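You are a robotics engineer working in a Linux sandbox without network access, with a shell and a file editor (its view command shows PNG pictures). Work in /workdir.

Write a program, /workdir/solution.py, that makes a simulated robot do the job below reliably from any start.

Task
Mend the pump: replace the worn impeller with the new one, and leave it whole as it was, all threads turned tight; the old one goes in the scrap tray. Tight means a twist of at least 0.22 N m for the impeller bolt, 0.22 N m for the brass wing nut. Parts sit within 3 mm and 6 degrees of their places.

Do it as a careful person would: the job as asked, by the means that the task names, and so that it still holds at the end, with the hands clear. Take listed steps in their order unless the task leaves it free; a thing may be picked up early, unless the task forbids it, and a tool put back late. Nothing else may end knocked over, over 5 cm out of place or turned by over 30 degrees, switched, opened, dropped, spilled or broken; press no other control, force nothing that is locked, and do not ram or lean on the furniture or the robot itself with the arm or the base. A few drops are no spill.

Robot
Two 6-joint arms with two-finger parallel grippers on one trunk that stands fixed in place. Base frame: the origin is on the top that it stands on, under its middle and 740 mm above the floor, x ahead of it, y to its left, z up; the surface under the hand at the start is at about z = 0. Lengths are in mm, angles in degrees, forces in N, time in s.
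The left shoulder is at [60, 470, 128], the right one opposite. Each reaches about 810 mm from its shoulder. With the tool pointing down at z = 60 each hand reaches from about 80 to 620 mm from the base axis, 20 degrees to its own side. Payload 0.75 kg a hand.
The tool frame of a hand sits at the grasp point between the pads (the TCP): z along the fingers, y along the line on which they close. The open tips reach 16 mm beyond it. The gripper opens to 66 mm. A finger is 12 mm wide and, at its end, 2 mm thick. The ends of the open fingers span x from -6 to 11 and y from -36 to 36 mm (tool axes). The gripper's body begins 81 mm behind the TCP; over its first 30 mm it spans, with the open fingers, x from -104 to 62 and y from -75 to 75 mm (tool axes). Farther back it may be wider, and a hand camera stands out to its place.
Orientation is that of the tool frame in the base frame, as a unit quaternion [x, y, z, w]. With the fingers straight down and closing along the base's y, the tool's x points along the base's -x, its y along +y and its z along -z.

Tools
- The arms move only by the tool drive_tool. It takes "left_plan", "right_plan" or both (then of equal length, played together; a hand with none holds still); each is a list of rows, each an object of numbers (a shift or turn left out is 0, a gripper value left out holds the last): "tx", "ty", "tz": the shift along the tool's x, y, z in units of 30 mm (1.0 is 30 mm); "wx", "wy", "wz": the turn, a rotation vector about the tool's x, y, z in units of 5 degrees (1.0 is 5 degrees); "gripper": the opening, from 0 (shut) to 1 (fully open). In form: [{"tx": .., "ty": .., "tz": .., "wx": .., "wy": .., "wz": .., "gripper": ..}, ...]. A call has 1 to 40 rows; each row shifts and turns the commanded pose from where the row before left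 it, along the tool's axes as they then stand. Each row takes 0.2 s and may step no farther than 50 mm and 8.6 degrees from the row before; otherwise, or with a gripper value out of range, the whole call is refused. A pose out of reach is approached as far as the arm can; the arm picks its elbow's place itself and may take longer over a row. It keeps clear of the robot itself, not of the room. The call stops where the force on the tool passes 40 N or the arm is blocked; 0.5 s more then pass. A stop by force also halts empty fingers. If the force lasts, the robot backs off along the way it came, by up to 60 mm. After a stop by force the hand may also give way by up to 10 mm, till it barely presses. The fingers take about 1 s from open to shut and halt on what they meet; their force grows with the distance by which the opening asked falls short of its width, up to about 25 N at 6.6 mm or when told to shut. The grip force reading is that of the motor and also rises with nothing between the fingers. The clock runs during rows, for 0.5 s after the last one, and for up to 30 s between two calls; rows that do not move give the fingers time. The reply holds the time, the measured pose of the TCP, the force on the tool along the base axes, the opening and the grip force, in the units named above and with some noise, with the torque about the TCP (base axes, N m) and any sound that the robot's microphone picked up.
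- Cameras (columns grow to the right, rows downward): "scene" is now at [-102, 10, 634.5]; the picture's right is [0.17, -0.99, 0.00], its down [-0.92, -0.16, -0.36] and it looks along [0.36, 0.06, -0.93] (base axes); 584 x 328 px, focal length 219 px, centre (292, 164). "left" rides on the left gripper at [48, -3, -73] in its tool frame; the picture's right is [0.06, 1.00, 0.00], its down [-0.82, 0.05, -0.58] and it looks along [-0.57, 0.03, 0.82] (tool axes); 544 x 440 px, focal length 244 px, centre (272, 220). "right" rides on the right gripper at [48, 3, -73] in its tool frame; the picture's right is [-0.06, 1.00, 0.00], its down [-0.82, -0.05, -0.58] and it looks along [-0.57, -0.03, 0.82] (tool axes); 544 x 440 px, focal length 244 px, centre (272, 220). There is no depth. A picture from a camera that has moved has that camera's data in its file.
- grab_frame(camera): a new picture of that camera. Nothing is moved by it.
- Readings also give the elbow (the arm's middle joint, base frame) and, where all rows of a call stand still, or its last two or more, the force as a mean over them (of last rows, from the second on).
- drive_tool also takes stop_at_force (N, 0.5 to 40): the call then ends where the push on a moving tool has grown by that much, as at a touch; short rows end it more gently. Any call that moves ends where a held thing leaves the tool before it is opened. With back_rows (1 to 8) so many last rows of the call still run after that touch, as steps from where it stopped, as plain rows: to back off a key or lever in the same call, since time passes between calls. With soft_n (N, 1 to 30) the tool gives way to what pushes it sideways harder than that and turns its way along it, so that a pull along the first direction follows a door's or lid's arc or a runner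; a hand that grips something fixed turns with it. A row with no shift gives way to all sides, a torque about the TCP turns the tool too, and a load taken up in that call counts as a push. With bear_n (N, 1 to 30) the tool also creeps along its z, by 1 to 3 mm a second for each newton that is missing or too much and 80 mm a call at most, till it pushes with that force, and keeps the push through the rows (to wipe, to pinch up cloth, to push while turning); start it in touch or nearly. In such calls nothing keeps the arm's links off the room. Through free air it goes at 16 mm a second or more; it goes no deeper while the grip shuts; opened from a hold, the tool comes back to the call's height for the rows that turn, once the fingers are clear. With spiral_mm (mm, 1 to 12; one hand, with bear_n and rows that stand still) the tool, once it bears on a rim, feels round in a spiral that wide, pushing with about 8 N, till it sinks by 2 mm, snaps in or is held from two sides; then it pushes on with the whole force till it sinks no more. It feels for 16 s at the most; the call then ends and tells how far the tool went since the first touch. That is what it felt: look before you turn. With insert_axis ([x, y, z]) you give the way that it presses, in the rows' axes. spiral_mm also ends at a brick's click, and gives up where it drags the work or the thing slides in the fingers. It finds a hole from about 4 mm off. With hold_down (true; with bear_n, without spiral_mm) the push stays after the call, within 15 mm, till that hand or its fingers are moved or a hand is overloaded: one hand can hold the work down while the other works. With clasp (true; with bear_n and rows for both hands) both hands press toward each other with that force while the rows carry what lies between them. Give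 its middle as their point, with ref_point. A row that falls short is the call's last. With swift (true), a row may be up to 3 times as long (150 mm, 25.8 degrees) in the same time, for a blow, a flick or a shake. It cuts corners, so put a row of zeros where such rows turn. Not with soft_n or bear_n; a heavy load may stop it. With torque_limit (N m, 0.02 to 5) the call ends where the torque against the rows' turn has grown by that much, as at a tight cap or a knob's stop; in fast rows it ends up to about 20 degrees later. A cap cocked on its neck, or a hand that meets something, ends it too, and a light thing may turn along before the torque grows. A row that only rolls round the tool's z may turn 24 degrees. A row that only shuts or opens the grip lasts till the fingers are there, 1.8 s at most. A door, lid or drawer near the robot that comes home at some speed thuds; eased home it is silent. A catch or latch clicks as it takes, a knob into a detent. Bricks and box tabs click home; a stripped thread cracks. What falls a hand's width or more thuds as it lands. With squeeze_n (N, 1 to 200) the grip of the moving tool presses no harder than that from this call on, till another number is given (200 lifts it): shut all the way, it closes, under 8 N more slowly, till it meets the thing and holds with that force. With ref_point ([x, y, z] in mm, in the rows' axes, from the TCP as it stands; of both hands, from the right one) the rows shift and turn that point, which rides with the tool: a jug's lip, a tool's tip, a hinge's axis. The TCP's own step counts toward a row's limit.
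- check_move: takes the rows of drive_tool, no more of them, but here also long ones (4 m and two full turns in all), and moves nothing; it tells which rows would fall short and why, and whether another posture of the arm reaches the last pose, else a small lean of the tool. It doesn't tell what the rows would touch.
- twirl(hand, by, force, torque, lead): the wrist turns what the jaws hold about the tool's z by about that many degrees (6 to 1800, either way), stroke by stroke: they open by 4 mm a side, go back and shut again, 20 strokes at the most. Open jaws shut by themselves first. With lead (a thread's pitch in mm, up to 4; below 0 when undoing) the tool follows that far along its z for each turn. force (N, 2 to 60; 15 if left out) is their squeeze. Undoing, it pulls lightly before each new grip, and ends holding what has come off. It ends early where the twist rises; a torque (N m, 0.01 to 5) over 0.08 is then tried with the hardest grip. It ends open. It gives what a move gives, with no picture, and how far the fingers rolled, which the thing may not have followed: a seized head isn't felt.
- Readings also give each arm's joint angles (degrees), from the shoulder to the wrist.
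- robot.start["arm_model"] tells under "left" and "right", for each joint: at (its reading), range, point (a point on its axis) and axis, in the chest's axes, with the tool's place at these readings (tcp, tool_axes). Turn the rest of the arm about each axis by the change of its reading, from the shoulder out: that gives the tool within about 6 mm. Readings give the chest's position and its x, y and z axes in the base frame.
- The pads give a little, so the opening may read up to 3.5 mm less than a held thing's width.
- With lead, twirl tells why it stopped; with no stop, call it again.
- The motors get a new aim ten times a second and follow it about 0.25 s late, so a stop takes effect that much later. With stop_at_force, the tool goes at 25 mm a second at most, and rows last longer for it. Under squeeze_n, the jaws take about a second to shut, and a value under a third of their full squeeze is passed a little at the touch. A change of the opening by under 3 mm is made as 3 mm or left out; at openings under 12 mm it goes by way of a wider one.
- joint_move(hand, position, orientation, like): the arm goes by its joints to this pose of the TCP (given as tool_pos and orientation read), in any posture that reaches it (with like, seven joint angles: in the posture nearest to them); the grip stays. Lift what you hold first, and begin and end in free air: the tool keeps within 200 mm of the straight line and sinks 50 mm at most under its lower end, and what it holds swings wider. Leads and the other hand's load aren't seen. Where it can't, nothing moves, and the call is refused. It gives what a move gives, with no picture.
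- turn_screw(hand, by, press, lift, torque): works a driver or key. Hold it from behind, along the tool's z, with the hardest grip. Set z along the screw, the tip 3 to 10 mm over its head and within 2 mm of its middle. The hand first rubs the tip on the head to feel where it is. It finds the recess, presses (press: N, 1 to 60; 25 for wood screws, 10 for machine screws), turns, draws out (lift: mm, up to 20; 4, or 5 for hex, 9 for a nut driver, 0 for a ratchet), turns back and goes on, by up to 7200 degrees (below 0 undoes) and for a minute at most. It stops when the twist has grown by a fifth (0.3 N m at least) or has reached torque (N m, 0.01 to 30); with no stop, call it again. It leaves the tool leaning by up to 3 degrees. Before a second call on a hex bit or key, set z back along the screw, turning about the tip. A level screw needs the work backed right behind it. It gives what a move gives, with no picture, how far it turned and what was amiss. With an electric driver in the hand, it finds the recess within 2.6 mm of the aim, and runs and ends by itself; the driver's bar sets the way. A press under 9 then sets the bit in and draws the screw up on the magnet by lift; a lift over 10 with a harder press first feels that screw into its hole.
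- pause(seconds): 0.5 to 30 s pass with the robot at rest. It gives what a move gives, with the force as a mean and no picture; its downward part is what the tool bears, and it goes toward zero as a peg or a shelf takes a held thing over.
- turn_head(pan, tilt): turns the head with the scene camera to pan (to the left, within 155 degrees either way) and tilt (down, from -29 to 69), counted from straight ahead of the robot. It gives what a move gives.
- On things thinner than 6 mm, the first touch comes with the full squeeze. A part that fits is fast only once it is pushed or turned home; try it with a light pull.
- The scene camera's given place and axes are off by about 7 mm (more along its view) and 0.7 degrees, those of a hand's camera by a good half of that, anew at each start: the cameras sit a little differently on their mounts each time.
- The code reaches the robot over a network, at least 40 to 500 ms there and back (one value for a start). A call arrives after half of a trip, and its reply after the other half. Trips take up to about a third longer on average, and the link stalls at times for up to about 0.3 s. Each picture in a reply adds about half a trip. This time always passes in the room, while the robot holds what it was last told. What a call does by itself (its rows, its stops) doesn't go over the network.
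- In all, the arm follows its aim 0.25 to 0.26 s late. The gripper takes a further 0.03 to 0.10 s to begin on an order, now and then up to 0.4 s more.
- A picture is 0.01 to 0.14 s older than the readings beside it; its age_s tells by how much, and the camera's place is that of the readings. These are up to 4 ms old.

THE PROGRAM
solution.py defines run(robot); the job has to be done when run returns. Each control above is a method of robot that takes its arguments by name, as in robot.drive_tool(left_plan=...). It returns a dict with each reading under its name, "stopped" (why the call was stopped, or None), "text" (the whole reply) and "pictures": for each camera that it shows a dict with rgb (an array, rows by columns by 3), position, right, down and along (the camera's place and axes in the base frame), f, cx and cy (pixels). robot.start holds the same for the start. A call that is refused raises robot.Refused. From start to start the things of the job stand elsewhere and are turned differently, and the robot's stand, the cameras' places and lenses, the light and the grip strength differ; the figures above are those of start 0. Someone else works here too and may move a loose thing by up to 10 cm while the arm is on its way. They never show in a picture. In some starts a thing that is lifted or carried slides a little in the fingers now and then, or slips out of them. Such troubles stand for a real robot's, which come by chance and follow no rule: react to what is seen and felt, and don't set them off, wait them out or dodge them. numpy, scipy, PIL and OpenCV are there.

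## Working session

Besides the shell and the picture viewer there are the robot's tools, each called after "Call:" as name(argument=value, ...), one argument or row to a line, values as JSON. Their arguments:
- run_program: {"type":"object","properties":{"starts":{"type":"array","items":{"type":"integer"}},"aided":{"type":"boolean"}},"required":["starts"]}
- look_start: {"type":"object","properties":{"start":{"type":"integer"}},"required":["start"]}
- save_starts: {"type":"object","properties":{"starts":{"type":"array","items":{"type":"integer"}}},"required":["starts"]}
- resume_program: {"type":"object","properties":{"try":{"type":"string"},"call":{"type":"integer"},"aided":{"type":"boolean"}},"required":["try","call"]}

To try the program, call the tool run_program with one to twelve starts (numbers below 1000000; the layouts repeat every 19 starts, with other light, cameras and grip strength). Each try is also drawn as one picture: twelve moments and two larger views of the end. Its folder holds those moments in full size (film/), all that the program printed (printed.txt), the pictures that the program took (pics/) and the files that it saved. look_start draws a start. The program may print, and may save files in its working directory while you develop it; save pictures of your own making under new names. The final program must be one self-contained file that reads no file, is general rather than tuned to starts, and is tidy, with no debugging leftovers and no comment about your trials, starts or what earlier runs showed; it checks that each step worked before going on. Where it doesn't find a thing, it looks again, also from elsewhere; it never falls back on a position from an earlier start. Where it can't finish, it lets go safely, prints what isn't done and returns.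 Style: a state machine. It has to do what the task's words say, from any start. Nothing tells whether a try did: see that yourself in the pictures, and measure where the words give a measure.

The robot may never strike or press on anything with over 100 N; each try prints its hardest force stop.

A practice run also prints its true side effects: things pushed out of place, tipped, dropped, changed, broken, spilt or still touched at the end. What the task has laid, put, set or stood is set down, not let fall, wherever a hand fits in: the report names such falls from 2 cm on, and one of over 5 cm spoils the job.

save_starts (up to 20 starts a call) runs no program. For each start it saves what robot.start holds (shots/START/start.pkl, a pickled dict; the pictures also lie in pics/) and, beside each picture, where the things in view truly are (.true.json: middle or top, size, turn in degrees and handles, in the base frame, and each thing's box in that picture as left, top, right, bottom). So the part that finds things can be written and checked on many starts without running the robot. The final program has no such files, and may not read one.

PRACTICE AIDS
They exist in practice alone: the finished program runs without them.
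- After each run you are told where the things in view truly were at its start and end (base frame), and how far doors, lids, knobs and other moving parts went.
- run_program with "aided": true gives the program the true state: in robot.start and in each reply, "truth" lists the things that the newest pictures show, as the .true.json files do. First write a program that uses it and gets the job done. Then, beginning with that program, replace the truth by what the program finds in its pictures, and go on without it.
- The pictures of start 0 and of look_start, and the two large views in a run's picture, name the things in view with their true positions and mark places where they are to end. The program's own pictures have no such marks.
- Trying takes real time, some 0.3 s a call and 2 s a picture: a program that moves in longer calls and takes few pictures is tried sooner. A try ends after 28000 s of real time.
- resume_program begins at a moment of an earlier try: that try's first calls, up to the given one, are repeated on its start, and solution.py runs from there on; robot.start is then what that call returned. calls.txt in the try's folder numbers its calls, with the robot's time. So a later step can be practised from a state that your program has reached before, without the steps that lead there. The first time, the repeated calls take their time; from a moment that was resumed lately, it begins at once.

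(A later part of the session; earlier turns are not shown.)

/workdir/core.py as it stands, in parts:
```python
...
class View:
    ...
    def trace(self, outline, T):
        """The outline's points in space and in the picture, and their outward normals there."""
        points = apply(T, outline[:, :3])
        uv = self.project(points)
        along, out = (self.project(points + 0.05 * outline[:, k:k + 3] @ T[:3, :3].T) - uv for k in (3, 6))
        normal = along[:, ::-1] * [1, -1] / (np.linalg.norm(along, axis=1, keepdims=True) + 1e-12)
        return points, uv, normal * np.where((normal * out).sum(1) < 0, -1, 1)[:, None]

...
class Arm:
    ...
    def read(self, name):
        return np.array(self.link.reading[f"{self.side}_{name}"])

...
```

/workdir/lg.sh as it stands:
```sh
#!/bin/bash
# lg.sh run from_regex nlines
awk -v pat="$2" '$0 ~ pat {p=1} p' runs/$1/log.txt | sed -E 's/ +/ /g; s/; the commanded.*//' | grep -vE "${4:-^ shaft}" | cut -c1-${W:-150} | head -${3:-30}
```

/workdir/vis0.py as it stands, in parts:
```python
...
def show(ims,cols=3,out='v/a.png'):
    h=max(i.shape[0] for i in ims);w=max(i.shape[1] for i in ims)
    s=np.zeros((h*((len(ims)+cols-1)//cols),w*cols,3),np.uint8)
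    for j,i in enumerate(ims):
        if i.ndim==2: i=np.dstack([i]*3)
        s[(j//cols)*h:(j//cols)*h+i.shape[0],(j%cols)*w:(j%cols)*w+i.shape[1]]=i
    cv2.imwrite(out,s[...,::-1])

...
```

```bash
cd /workdir && ls runs/067_start232/v | grep jpg | tail -32 | head -12 | tr '\n' ' '; python3 - <<'E'
import glob,cv2,sys
sys.path.insert(0,'.')
from vis0 import show
fs=[f for f in sorted(glob.glob('runs/067_start232/v/[0-9]*.jpg')) if 1300<int(f[-8:-4])<1395]
ims=[]
for f in fs:
    im=cv2.imread(f)[::-1,::-1,::-1][330:770,324:764].copy(); cv2.putText(im,f[-8:-4],(4,16),0,.55,(255,255,255),2); ims.append(im)
show(ims,3)
E
```

```text
0744.jpg 0754.jpg 0777.jpg 0821.jpg 0824.jpg 0905.jpg 0907.jpg 0941.jpg 0948.jpg 0950.jpg 0952.jpg 0961.jpg 
```

View /workdir/v/a.png

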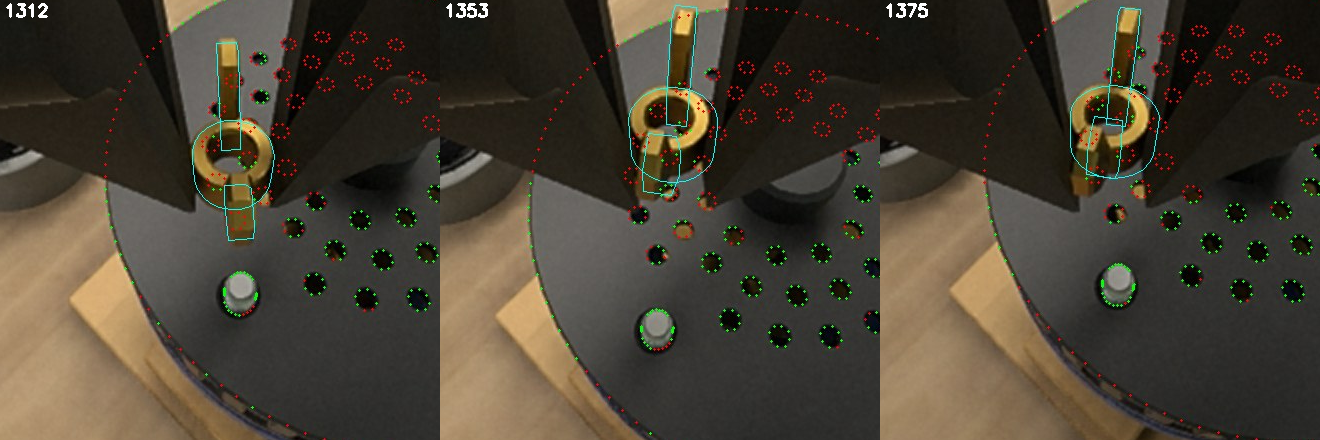

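```bash
cd /workdir && python3 - <<'E'
import glob,re,os
for d in sorted(glob.glob('runs/0[56]*')):
    if not os.path.exists(d+'/log.txt'): continue
    st=None;last=''
    L=open(d+'/log.txt').read().split('\n')
    for i,l in enumerate(L):
        if l.startswith('=='): st=l.split()[1]
        if l.startswith('TROUBLE') and ('left the tool' in l or 'slipped out' in l):
            nx=[x for x in L[i:i+4] if x.startswith('==')]
            c=int(nx[0].split()[3]) if nx else 0
            z=''
            if os.path.exists(d+'/trace.txt'):
                t=[x.split() for x in open(d+'/trace.txt') if x.split()[0]==str(c)]
                if t: z=' '.join(t[0][1:3]+t[0][8:11])
            print(d[5:],st,l[17:62],'|',z,'|',[x.strip()[:22] for x in L[i-3:i] if 'SOUND' in x])
E
grep -n "start_nut" -A14 runs/067_start225/log.txt | grep -B7 -A6 TROUBLE | sed -E 's/ +/ /g' | cut -c1-150 | head -16; W=175 ./lg.sh 067_start226 "== seat_strainer" 40 | grep -v "^ best" | awk 'NR>5' | head -26
```

```text
052_start2 park_strainer n row 7 (left hand): the held thing left the  |  | []
054_start20 seat_new_impeller mpeller has slipped out of the fingers |  | []
054_start20 seat_new_impeller n row 1 (right hand): the held thing left the |  | []
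054_start34 scrap_worn_impeller n row 1 (right hand): the held thing left the |  | []
055_start25 scrap_worn_impeller n row 18 (right hand): the held thing left th |  | ['SOUND heard: thud']
058_start47 screw_bolt stopped in row 1 (left hand): the held thing  |  | []
058_start53 start_nut stopped in row 1 (left hand): the held thing  |  | ['SOUND heard: thud']
058_start55 seat_new_impeller stopped in row 4 (right hand): the held thing |  | []
058_start55 seat_new_impeller stopped in row 22 (right hand): the held thin |  | []
062_start72 tighten_bolt stopped in row 4 (right hand): the held thing | r 5 265.2 -229.9 207.2 | ['SOUND heard: thud']
063_start103 start_nut the left wing nut has slipped out of the fing | l 1 135.6 153.3 180.1 | []
063_start79 seat_new_impeller stopped in row 1 (right hand): the held thing | r 1 185.0 51.0 155.5 | []
067_start223 start_nut stopped in row 1 (right hand): the held thing | r 1 194.4 -16.5 181.3 | []
067_start232 seat_new_impeller stopped in row 1 (right hand): the held thing | r 1 -7.2 -243.2 40.3 | []
067_start232 start_nut stopped in row 21 (right hand): the held thin | r 31 229.6 -374.4 296.5 | ['SOUND heard: thud']
306:== start_nut call 1073 t 1367.6
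307- best -8.76 89
308- see left wing nut [ 26.32 151.19 -1.74] 89 0.0 d [-0.46 -0.14 -1.09] 1.12
309- see left wing nut [ 26.56 151.89 -3.11] 89 0.0 d [ 0.24 0.7 -1.38] 1.07
310- glide 12 5.6 15.7 [[-0.4, -0.2, -0.5, -0.5, -0.5], [-0.6, -0.3, 0.2, 0.3, 0.2], [5.3, 4.0, 2.8, 2.4, 2.4]]
311- see left wing nut [ 26.44 151.27 -2.12] 88 0.1 d [-0.12 -0.62 1. ] 1.26
312- glide 8 9.0 8.8 [[-2.3, -1.8, -0.8, -0.3, -0.4], [0.1, 0.4, 0.2, 0.4, 0.4], [-11.0, -8.7, -5.4, -3.2, 0.1]]
313-TROUBLE Trouble("a place is out of the left arm's reach")
314:== start_nut call 1101 t 1409.3
315- glide 11 8.5 9.6 [[0.0, 0.7, -0.4, -0.6, -0.6], [0.8, 0.8, 0.9, 0.1, 0.1], [-11.6, -8.4, -5.1, -2.4, 1.0]]
316- see strainer [192.62 1.6 141.74] 91 0.4 d [-0.43 1.04 0.01] 2.34
317- see left wing nut [203.29 73.72 182.79] -131 1.5 d [-0.08 0.08 1.12] 1.31
318- stud [-0.61 -0.01 -0. ] 0.71 0.06
319- glide 21 5.1 10.7 [[0.1, 0.0, -0.4, -0.4, -0.4], [0.2, 0.4, 0.1, 0.2, 0.2], [1.7, 0.7, -0.9, -1.0, -1.0]]
 glide 8 8.3 10.5 [[-2.8, -2.8, -1.5, -0.6, -1.4], [0.0, -0.1, 0.1, -0.4, -0.5], [-7.4, -5.9, -3.5, -1.4, 0.4]]
 see strainer [186.14 53.76 180.62] 83 1.5 d [ 0.13 -0.13 -5.11] 2.04
 glide 19 4.7 15.6 [[0.6, 0.6, 0.8, 0.7, 0.8], [0.2, 0.2, 0.2, 0.3, 0.3], [14.1, 13.9, 13.1, 13.1, 13.1]]
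 glide 11 8.3 9.3 [[0.3, -0.3, -0.2, 1.0, -0.3], [-0.2, -0.4, -0.3, -0.5, -0.5], [-9.8, -8.5, -6.0, -2.1, -0.1]]
 see strainer [185.51 50.68 178.09] 83 0.5 d [-0.06 0.24 -0.02] 2.1
 glide 21 3.9 12.7 [[-0.0, 0.5, 1.3, 1.3, 1.5], [-0.5, -0.5, -0.7, -0.6, -0.6], [14.1, 13.9, 13.2, 12.8, 12.8]]
 glide 9 8.2 8.7 [[-1.4, -0.7, 0.1, -0.2, 0.6], [0.3, 0.3, 0.4, 0.3, 0.1], [-10.8, -8.7, -5.2, -3.3, -0.0]]
 see strainer [185.29 49.72 178.19] 83 0.7 d [ 0.02 -0.15 0.03] 2.06
 glide 19 4.0 13.0 [[0.6, 0.7, 0.7, 0.7, 0.7], [-0.2, 0.5, 0.6, 0.6, 0.6], [14.5, 14.2, 13.1, 13.0, 13.0]]
 glide 11 8.0 8.7 [[0.9, 1.2, 0.3, -0.8, -0.3], [-0.3, -0.4, -0.2, -0.3, -0.3], [-6.5, -3.3, -3.2, -1.7, 2.1]]
 see strainer [184.66 50.56 180.35] 82 0.7 d [0.01 0.03 0.03] 2.09
 glide 21 4.0 9.2 [[-0.1, 0.0, 0.0, 0.0, 0.0], [0.1, 0.1, 0.1, 0.1, 0.2], [13.1, 13.0, 13.0, 13.0, 13.0]]
 glide 10 8.1 8.9 [[0.2, 0.7, 0.1, -0.2, -0.2], [-0.2, -0.1, -0.0, 0.0, -0.2], [-8.7, -6.5, -4.4, -2.8, 1.2]]
 see strainer [186.67 51.79 176.91] 80 0.7 d [-0. 0.08 -2.44] 2.02
 glide 18 4.4 12.4 [[0.5, 0.4, -0.5, -0.4, -0.4], [-0.5, -0.7, -0.4, -0.5, -0.5], [16.2, 14.9, 12.9, 12.9, 12.9]]
 glide 10 8.5 9.1 [[-1.0, -0.7, -0.3, -0.9, 0.8], [0.1, 0.3, 0.3, 0.3, 0.4], [-12.3, -9.6, -5.0, -3.0, 2.2]]
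 see strainer [185.89 49.27 180.41] 80 0.8 d [ 0.01 -0.03 -0.02] 2.07
TROUBLE Trouble('the strainer does not go down to its place')
== seat_strainer call 1205 t 1505.7
 glide 11 9.35 10.5 [[-0.1, -0.3, -0.1, -0.3, -0.6], [-0.6, -0.6, -0.4, -0.1, 0.1], [-12.1, -8.2, -4.4, -1.7, 2.2]]
 see strainer [189.08 53.71 176.51] 90 0.8 d [-0.06 -0.02 0.05] 2.05
 glide 33 4.3 13.0 [[-0.2, 0.2, 0.1, 0.1, 0.1], [0.2, 0.3, 0.6, 0.6, 0.6], [1.1, 0.8, 0.0, -0.4, -0.4]]
 see strainer [185.31 50.65 142.57] 90 0.2 d [-0.93 -0.34 -1.2 ] 2.71
== start_nut call 1255 t 1555.2
 see left wing nut [ 41.8 239.22 -0.51] 60 0.0 d [ 0.03 -0.48 -0.13] 1.34
 see left wing nut [ 41.85 239.18 0.15] 60 0.1 d [ 0.05 -0.05 0.67] 1.34
```

```bash
cd /workdir && wc -l src/*.py && grep -n "def \|^class " src/e_job.py
```

```text
  205 src/a_geometry.py
  196 src/b_view.py
  313 src/c_arm.py
  230 src/d_parts.py
  839 src/e_job.py
 1783 total
6:class Job:
13:    def __init__(self, robot):
33:    def done(self, step):
38:    def scene(self):
44:    def spot_from_above(self, *parts):
58:    def find(self, part, span=12, view=None):
69:    def overviews(self, part):
82:    def hunt(self, part):
107:    def seat_of(self, part):
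115:    def is_seated(self, part):
118:    def on_pump(self, x, z):
121:    def obstacles(self):
132:    def choose_parking(self, view, *parts):
160:    def load(self, arm):
164:    def travel(self, arm, target):
169:    def rest(self, arm):
173:    def best_pose(self, part, candidates):
187:    def reach_for(self, part, yaws=None):
208:    def close_on(self, part):
221:    def take_hold(self, part):
229:    def lift(self, part, by, force=10.0):
236:    def pick(self, part, lift, yaws=None):
243:    def carry(self, part, goals, hover):
250:    def lower(self, part, place, near=6.0, force=3.0, within=4.0):
256:    def slip_over(self, part, seat):
275:    def wiggle(part):
284:    def let_go(self, part):
292:    def park(self, part, goals):
302:    def any_way_round(place):
307:    def thread(self, part):
311:    def first_yaw(self, part):
315:    def stroke_left(self, part):
319:    def is_on_thread(self, part):
322:    def sight_thread(self, part, yaw, ahead=0.0):
334:    def grip_on_thread(self, part):
345:    def regrip(self, part, way):
356:    def unscrew(self, part):
373:    def set_on_thread(self, part):
393:    def stroke(self, part):
411:    def screw_down(self, part):
425:    def truth(self, part): return ''  # DEV
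429:    def key_at(self, tip, yaw):
432:    def key_tip(self):
435:    def key_yaws(self):
447:    def sight_key(self):
474:    def set_key(self, yaw):
494:    def swing_key(self, way, wanted):
514:    def sight_hole(self):
528:    def look_over_bench(self):
539:    def calibrate_cameras(self):
550:    def survey_pump(self):
567:    def undo_nut(self):
573:    def park_nut(self):
581:    def lift_strainer(self):
585:    def park_strainer(self):
591:    def take_key(self):
601:    def turn_bolt(self):
618:    def draw_key(self):
633:    def return_key(self):
651:    def undo_bolt(self):
669:    def lift_worn_impeller(self):
674:    def scrap_worn_impeller(self):
695:    def seat_new_impeller(self):
706:    def check_new_impeller(self):
718:    def start_bolt(self):
724:    def screw_bolt(self):
732:    def seat_strainer(self):
745:    def start_nut(self):
758:    def tighten_nut(self):
772:    def back_off(self):
791:    def find_lost_parts(self):
796:    def put_down(self, part):
804:    def give_up(self):
814:    def run(self, state=None):  # DEV
815:    #F def run(self):
835:    def checkpoint(self, state): pass  # DEV
838:def run(robot):
```

```bash
cd /workdir && sed -n 1,430p src/e_job.py
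```

```text
# ---------------------------------------------------------------- the job


class Job:
    """The state machine. Each state is a method that gives the next state, or raises Trouble and is tried again."""

    KEY_TWIST = 0.55    # the reading, with the wrist's friction in it, at which the bolt is surely tight
    VISITS = 7          # to one state, at the most
    NUDGES = [(-0.2, 0.2), (-1.3, 0.0), (-0.5, -1.2), (-0.5, 1.4), (1.1, 0.0)]   # outward and sideways

    def __init__(self, robot):
        self.link = Link(robot)
        self.left, self.right = self.arms = [Arm(self.link, side) for side in ("left", "right")]
        self.strainer = Strainer("strainer", self.left, shift(150, 0, STRAINER_TOP))
        self.key = Key("hex key", self.right, shift(150, 0, KEY_TIP))
        self.new = NewImpeller("new impeller", self.right, shift(150, 0, 0))
        self.tray = Tray("scrap tray", self.right, shift(150, 0, TRAY_FLOOR))
        self.worn = WornImpeller("worn impeller", self.right, None)
        self.bolt = Bolt("impeller bolt", self.left, None)
        self.nuts = [Nut(f"{arm.side} wing nut", arm, None) for arm in self.arms]
        self.parts = [self.strainer, self.key, self.new, self.tray, self.worn, self.bolt, *self.nuts]
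        self.nut = self.nuts[0]
        self.pump = self.key_home = self.hand_at_shaft = self.wood = self.leaflet = None
        self.scene_error = np.zeros(3)
        self.parking, self.seats = {}, {}
        self.closing = self.swung = False
        self.last_swing = None
        self.todo = ["open the pump", "scrap the worn impeller", "seat the new impeller", "tighten the impeller bolt",
                     "seat the strainer", *(f"tighten the {nut.name}" for nut in self.nuts)]

    def done(self, step):
        self.todo = [other for other in self.todo if other != step]

    # ---- looking

    def scene(self):
        picture = self.link.picture("scene")
        view = View(picture, pose(-self.scene_error) @ camera_pose(picture), self.wood)
        self.wood = view.wood
        return view

    def spot_from_above(self, *parts):
        """Finds parts anywhere on the bench with the head's camera, turning the head if need be."""
        for pan in (0, -25, 25):
            if abs(self.link.reading["head pan, tilt"][0] - pan) > 1:
                self.link.call("turn_head", pan=pan, tilt=66)
            view = self.scene()
            try:
                for part in parts:
                    part.spot(view, 360, [150, 0])
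                return view
            except Trouble as trouble:
                complaint = trouble
        raise complaint

    def find(self, part, span=12, view=None):
        """Finds a part with a hand's camera, near its last place or else farther off."""
        view, last = view or part.arm.view(), part.pose
        for reach in (span, 130):
            try:
                return part.see(view, reach)
            except Trouble:
                part.pose = last
        part.lost = True
        raise Trouble(f"the {part.name} is not where it was expected")

    def overviews(self, part):
        """Views from above of where a part was last: the head's, and those of a hand's camera from several sides."""
        for pan in (0, 30 * part.arm.sign):
            self.link.call("turn_head", pan=pan, tilt=66)
            yield self.scene()
        arm, place = part.arm, part.pose[:3, 3]
        for turn in (0, 90, -90, 170):
            yaw = arm.azimuth(place) + turn
            look = at_height(hand(place - 40 * heading(yaw), yaw), 260)
            if arm.posture(look) is not None and arm.clearance(look, self.obstacles()).min() > 10:
                self.travel(arm, look)
                yield arm.view()

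    def hunt(self, part):
        """Looks for a part that has been moved or has fallen: at its seat if it was near that, then on the bench."""
        last, seat = part.pose, self.seat_of(part)
        if apart(last[:3, 3], seat[:3, 3]) < 25:
            with suppress(Trouble):
                part.pose = seat
                self.travel(part.arm, shift(z=50) @ self.best_pose(part, [seat @ part.grasp(yaw) for yaw in part.YAWS]))
                part.see(part.arm.view(), 8)
                part.lost = False
                return
        for view in self.overviews(part):
            view.hide([cylinder(90, -STRAINER_TOP, 25)], self.pump)
            view.hide([cylinder(15, 0, 1) + [x, y, 0] for x, y, _, _ in self.leaflet], np.eye(4))
            for other in self.parts:
                if other is not part and other.pose is not None and other.COLOUR in (part.COLOUR, "yellow"):
                    view.hide([cylinder(other.RADIUS + 12, other.MIDDLE - 14, other.MIDDLE + 14)], other.pose)
            try:
                part.pose = last if last[2, 3] < part.STAND + 15 else at_height(last, part.STAND)
                part.spot(view, 220, last[:3, 3])
                part.lost = False
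                return
            except Trouble:
                part.pose = last
        raise Trouble(f"the {part.name} is nowhere to be seen")

    def seat_of(self, part):
        """Where a part belongs."""
        if isinstance(part, Fastener):
            return shift(z=part.rise()) @ self.thread(part)
        if isinstance(part, Impeller):
            return self.seats.get(self.worn, self.on_pump(0, IMPELLER_SEAT))
        return self.key_home if part is self.key else self.seats.get(part, self.pump)

    def is_seated(self, part):
        return part.held is None and np.linalg.norm(gap(self.seat_of(part), part.pose)[:3]) < 4

    def on_pump(self, x, z):
        return at_height(self.pump @ shift(x), z)

    def obstacles(self):
        """What stands on the bench, as upright cylinders (x, y, radius, top)."""
        things = [POLE, (*self.pump[:2, 3], 86, HOUSING_TOP), (*apply(self.pump, [-30, -100, 0])[:2], 22, 125),
                  (*self.tray.pose[:2, 3], 80, 30), *self.leaflet]
        things += [(*self.on_pump(x, 0)[:2, 3], 5, STUD_TOP) for x in (-STUD, STUD)]
        things += [(*arm.shoulder[:2], *size) for arm in self.arms for size in ((110, 20), (80, 180))]
        things += [(*apply(self.key_home, [x, 0, 0])[:2], 14, 122) for x in (-26, 0, 26)]
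        if self.strainer.held is None:
            things += [(*self.strainer.pose[:2, 3], 82, self.strainer.pose[2, 3])]
        return np.array(things, float)

    def choose_parking(self, view, *parts):
        """Notes where the leaflet leans, and chooses free places for parts: near the pump, but off the tall key."""
        grid = level_grid((-100, 520), (-560, 560), 0, 4)
        paper = cv2.blur(view.chart("paper", grid), (5, 5)) > 0.6
        paper &= grid[..., 0] > 0
        behind_foot = 4 * np.cumsum(np.maximum.accumulate(paper), 0)
        pillars = np.dstack([grid[..., :2], np.full(paper.shape, 10), np.minimum(50 + 2.5 * behind_foot, 265)])
        self.leaflet = pillars[::5, ::5][paper[::5, ::5]]
        taken = cv2.medianBlur((view.chart("wood", grid) < 0.5).astype(np.uint8), 3)
        taken |= np.all(np.abs(apply(inverse(self.pump), grid)[..., :2]) < BOARD, axis=-1)
        taken |= apart(grid, self.pump[:3, 3]) < 115
        for arm in self.arms:
            taken |= np.hypot(np.maximum(grid[..., 0] - arm.shoulder[0], 0), grid[..., 1] - arm.shoulder[1]) < 120
        room = 4 * cv2.distanceTransform(np.pad(1 - taken, 1), cv2.DIST_L2, 5)[1:-1, 1:-1]
        for part in parts:
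            reach = apart(grid, part.arm.shoulder)
            usable = (room > part.ROOM) & (reach > 190) & (reach < 470) & (np.abs(grid[..., 0] - 175) < 185)
            require(usable.any(), f"there is no room for the {part.name}")
            score = np.minimum(room, 110) + 0.3 * np.minimum(apart(grid, self.key_home[:3, 3]), 230)
            score -= 0.1 * apart(grid, self.pump[:3, 3])
            self.parking[part] = grid[usable][np.argmax(score[usable])]
            self.rooms = getattr(self, 'rooms', []) + [room[usable][np.argmax(score[usable])]]  # DEV
            distance = apart(grid, self.parking[part])
            room = np.minimum(room, distance - 45) * (distance > 135)
        note('parking', *self.parking.values())  # DEV

    # ---- handling

    def load(self, arm):
        """The part that an arm holds, or None."""
        return next((part for part in self.parts if part.arm is arm and part.held is not None), None)

    def travel(self, arm, target):
        """Goes to a pose over everything on the bench, or straight there if it is just above or below."""
        nearby = apart(arm.tool()[:3, 3], target[:3, 3]) < 25 and np.linalg.norm(gap(arm.tool(), target)[3:]) < 25
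        arm.travel(target, 0 if nearby else (self.load(arm) or Part).CRUISE)

    def rest(self, arm):
        lean = (self.load(arm) or Part).LEAN
        self.travel(arm, hand([230 + 3 * lean, arm.sign * 450, 320], 0, lean))

    def best_pose(self, part, candidates):
        """Of hand poses that would all do for a part, the one in reach that is clearest of things and easiest."""
        arm, obstacles, rated = part.arm, self.obstacles(), []
        obstacles = obstacles[apart(obstacles, candidates[0][:3, 3]) > 40]
        for T in candidates:
            postures = [arm.posture(each) for each in (T, at_height(T, part.CRUISE))]
            clearances = arm.clearance(T, obstacles)
            if all(q is not None for q in postures) and clearances.min() > -20:
                crowding = np.sum(np.minimum(clearances - 25, 0) ** 2) / 25
                rated.append((-crowding - 0.05 * abs(postures[0][5]), len(rated), T))
        require(rated, f"the {arm.side} arm cannot get at the {part.name}")
        note('  best', float(max(rated)[0]), round(bearing(-max(rated)[2][:3, 0])))  # DEV
        return max(rated)[2]

    def reach_for(self, part, yaws=None):
        """Brings the open hand round a part, following it if it has been moved. Yaws are those allowed to the hand."""
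        arm = part.arm
        arm.grip(part.OPENING)
        for _ in range(4):
            before = levelled(part.pose)
            turns = part.YAWS if yaws is None else np.array(yaws) - bearing(before[:3, 0])
            grasp = self.best_pose(part, [before @ part.grasp(turn) for turn in turns])
            self.travel(arm, shift(z=50) @ grasp)
            change = gap(before, levelled(self.find(part)))
            turn = change[5] if yaws is None else 0
            if np.linalg.norm(change[:2]) < 10 and abs(turn) < 10:
                break
        turned = rot(UP * turn) @ grasp[:3, :3]
        arm.move(pose(part.grip_point() + UP * 22 - turned @ part.PAD, turned))
        part.see(arm.view())
        short = arm.glide(part.PAD, part.grip_point(), near=3)
        require(short < 5.5, f"the hand does not get down to the {part.name}")
        if short > 1:
            arm.relax()

    def close_on(self, part):
        """Shuts the fingers on a part. On the bolt they may have met the hub below its collar, or the cap above."""
        for _ in range(4 if part is self.bolt else 1):
            excess = part.arm.grip(0) - part.WIDTH
            if part.is_gripped():
                return
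            note('  missed', part.arm.opening())  # DEV
            if part is self.bolt:
                part.arm.grip(part.OPENING)
                part.pose = shift(z=1.6 if excess > 0 else -2.5) @ part.pose
                part.arm.glide(part.PAD, part.grip_point(), beyond=0.4)
        raise Trouble(f"the fingers have missed the {part.name}")

    def take_hold(self, part):
        """Grips the part that the hand is round, and notes how it sits in the fingers."""
        self.close_on(part)
        if part is not self.key:
            with suppress(Trouble):
                part.see(part.arm.view(), 3)
        part.held = inverse(part.arm.tool()) @ levelled(part.pose)

    def lift(self, part, by, force=10.0):
        """Draws the held part straight up, with no more than a force. Gives whether it came."""
        arm = part.arm
        short = arm.glide(part.held[:3, 3], apply(arm.tool(), part.held[:3, 3]) + UP * by, force=force, near=-9)
        require(part.is_gripped(), f"the {part.name} has slipped out of the fingers")
        return short < 3

    def pick(self, part, lift, yaws=None):
        if part.held is None:
            self.reach_for(part, yaws)
            self.take_hold(part)
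            self.seats.setdefault(part, levelled(part.pose))
            require(self.lift(part, lift), f"the {part.name} does not come up")

    def carry(self, part, goals, hover):
        """Carries the held part over the handiest of the goals, and looks how it sits in the hand by then."""
        arm = part.arm
        self.travel(arm, shift(z=hover) @ self.best_pose(part, [goal @ inverse(part.held) for goal in goals]))
        require(part.is_gripped(), f"the {part.name} has slipped out of the fingers")
        part.see(arm.view())

    def lower(self, part, place, near=6.0, force=3.0, within=4.0):
        """Lowers the held part until it rests, which has to be within so much of the place's height."""
        short = part.arm.glide(part.held[:3, 3], place, beyond=9, force=force, near=near)
        require(part.is_gripped(), f"the {part.name} has slipped out of the fingers")
        require(short < within, f"the {part.name} stops {short:.0f} mm above its place")

    def slip_over(self, part, seat):
        """Lowers the held part over the shaft or the studs, and feels round if it comes down on top of them."""
        arm, frame = part.arm, rot(UP * part.arm.azimuth(seat))
        for offset in self.NUDGES:
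            goal = seat + frame @ np.r_[offset, 0]
            short = arm.glide(part.held[:3, 3], goal, beyond=9, force=5, near=22, guided=part.GUIDED)
            if 4 < short < part.GUIDED:
                self.wiggle(part)
                short = arm.glide(part.held[:3, 3], goal, beyond=9, force=5, near=22, guided=part.GUIDED)
            require(part.is_gripped(), f"the {part.name} has slipped out of the fingers")
            if short < part.GUIDED:
                return
            require(self.lift(part, max(34 - short, 4)), f"the {part.name} sticks above its place")
            if tilt(part.see(arm.view())) > 3:
                arm.move(levelled(part.pose) @ inverse(part.held), rest=2)
                part.see(arm.view())
        raise Trouble(f"the {part.name} does not go down to its place")

    @staticmethod
    def wiggle(part):
        """Twists the held part to and fro about its axis, bearing down on it lightly."""
        arm = part.arm
        arm.relax()
        for angle in (8, -16, 16, -8):
            axis = pose(apply(arm.tool(), part.held[:3, 3]))
            arm.move(axis @ spin(angle) @ shift(z=-2) @ inverse(axis) @ arm.tool(), rest=1, pressing=True)
            note('  wiggle', apply(arm.tool(), part.held[:3, 3]), arm.read('contact_force'))  # DEV

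    def let_go(self, part):
        arm = part.arm
        if part.held is not None:
            part.pose, part.held = levelled(arm.tool() @ part.held), None
        arm.relax()
        arm.grip(part.OPENING)
        arm.move(shift(z=45) @ arm.tool(), pace=15)

    def park(self, part, goals):
        """Sets a part down on the bench, and looks how it stands."""
        self.pick(part, 16)
        self.carry(part, goals, 28)
        self.lower(part, goals[0][:3, 3], near=9, within=10)
        self.let_go(part)
        self.find(part)
        self.rest(part.arm)

    @staticmethod
    def any_way_round(place):
        return [upright(place, yaw) for yaw in range(0, 360, 15)]

    # ---- turning threads by hand

    def thread(self, part):
        """Where the bolt or a nut sits when it is screwed home."""
        return self.on_pump(0, BOLT_TOP) if part is self.bolt else self.on_pump(part.arm.sign * STUD, STRAINER_TOP)

    def first_yaw(self, part):
        """The hand's yaw at the clockwise end of its strokes, which keep its overhang away from the trunk."""
        return part.arm.azimuth(self.thread(part)[:3, 3]) - 90 + 30 * part.arm.sign

    def stroke_left(self, part):
        """How far the hand has yet to roll to the clockwise end of its stroke."""
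        return wrap(bearing(-part.arm.tool()[:3, 0]) - self.first_yaw(part) - 90) + 90

    def is_on_thread(self, part):
        return part.pose is None or part.held is None and apart(part.pose[:3, 3], self.thread(part)[:3, 3]) < 9

    def sight_thread(self, part, yaw, ahead=0.0):
        """Hovers over a thread. Gives the view and, from the part beneath, where the bolt or nut sits when home."""
        arm, home = part.arm, self.thread(part)
        self.travel(arm, hand(home[:3, 3] + UP * (part.GRIP_HEIGHT + 44) + ahead * heading(yaw), yaw))
        view = arm.view()
        if part is self.bolt:
            beneath = self.new if self.closing else self.worn
            beneath.pose = self.on_pump(0, IMPELLER_SEAT)
            return view, beneath.see(view, 8)[:3, 3] + UP * (BOLT_TOP - IMPELLER_SEAT)
        self.strainer.pose = self.pump
        return view, apply(self.strainer.see(view, 8), [arm.sign * STUD, 0, 0])

    def grip_on_thread(self, part):
        """Grips the bolt or a nut that is on its thread, somewhere within the hand's stroke."""
        part.arm.grip(part.OPENING)
        yaw = self.first_yaw(part)
        view, home = self.sight_thread(part, yaw + 90 * (part is not self.bolt))
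        part.pose = pose(home + UP * part.rise())
        if part is not self.bolt:
            yaw += (bearing(self.find(part)[:3, 0]) + 20 - yaw) % 180 - 20
        self.reach_for(part, [yaw])
        self.close_on(part)

    def regrip(self, part, way):
        """After half a turn, anticlockwise if way is 1: opens the fingers, rolls back and follows the thread."""
        arm = part.arm
        arm.grip(part.OPENING)
        arm.roll(-180 * way)
        part.count_half_turn(way)
        for _ in range(2):
            if not -1.8 < arm.tool()[2, 3] - part.grip_point()[2] < 1.0:
                arm.glide(part.PAD, part.grip_point())
        self.close_on(part)

    def unscrew(self, part):
        """Spins a gripped part off its thread by half turns, and draws it off once it is free."""
        arm = part.arm
        arm.roll(180 - self.stroke_left(part))
        while part.undone < part.HALF_TURNS + 8:
            self.regrip(part, 1)
            arm.roll(180)
            note('  undo', part.undone, arm.twist(), arm.opening(), arm.tool()[:3, 3] - part.pose[:3, 3])  # DEV
            if part.undone >= part.HALF_TURNS and (part.undone - part.HALF_TURNS) % 2 == 0:
                part.pose = upright(part.pose[:3, 3], bearing(arm.tool()[:3, 0]))
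                self.take_hold(part)
                if self.lift(part, 16, force=4):
                    return
                part.held = None
                arm.relax()
        raise Trouble(f"the {part.name} does not come off")

    def set_on_thread(self, part):
        """Stands the bolt or a nut on its thread, and leaves the fingers pressing it down lightly."""
        arm, yaw = part.arm, self.first_yaw(part) + 180
        self.pick(part, 16)
        view, home = self.sight_thread(part, yaw, 0 if part is self.bolt else 14)
        require(part.is_gripped(), f"the {part.name} has slipped out of the fingers")
        part.see(view)
        if part is not self.bolt:
            view.hide(NUT, part.pose)
            outline = view.facing(STUD_END, pose(home))
            stud = search([view.edge_rating(outline)], [pose(home)], 4, 0.25)
            stud, share = fit([(view, outline)], stud, [3, 3, 0.05, 0.1, 0.1, 0.1], bloom=1)
            note('  stud', stud[:3, 3] - home, float(share), float(fit.bloom))  # DEV
            require(share > 0.5, "the stud is not to be seen")
            home = stud[:3, 3] + heading(yaw) * (0, 1.5, -1.5)[part.misses % 3]
        start = home + UP * part.PITCH / 2 * part.HALF_TURNS
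        arm.move(pose(start + UP * 26 - part.pose[:3, 3]) @ arm.tool())
        self.lower(part, start, near=9)
        part.pose, part.undone = pose(start), part.HALF_TURNS

    def stroke(self, part):
        """Half a turn clockwise, in small steps wherever the twist rises. Gives whether the part got tight."""
        arm, wary, twists = part.arm, 0, [0.0]
        for _ in range(70):
            left = self.stroke_left(part)
            if left < 4:
                break
            if wary > 0 or twists[-1] > 0.13 or part.is_tight(twists[-1]):
                arm.roll(-3)
                wary -= 1
                note('  tight', arm.twist(), arm.opening(), left, self.truth(part))  # DEV
            else:
                wary = 5 * arm.roll(-left, 20 if part.undone > 3 else 8, torque_limit=0.12)
            twists.append(-arm.twist())
            if part.is_tight(min(twists[-2:])):
                return True
        return False

    def screw_down(self, part):
        """Spins a part that is on its thread down until it is tight, and lets go. Gives whether it got tight."""
        if not part.is_gripped():
            self.grip_on_thread(part)
        tight = self.stroke(part)
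        if not tight:
            part.arm.relax()
        while not tight and part.undone > -5:
            self.regrip(part, -1)
            tight = self.stroke(part)
            note('  screw', part.undone, part.arm.twist(), part.arm.opening(), part.arm.tool()[:3, 3] - part.pose[:3, 3], self.truth(part))  # DEV
        self.let_go(part)
        return tight

    def truth(self, part): return ''  # DEV

    # ---- the key

    def key_at(self, tip, yaw):
        return upright(tip, yaw) @ inverse(self.key.held)
```

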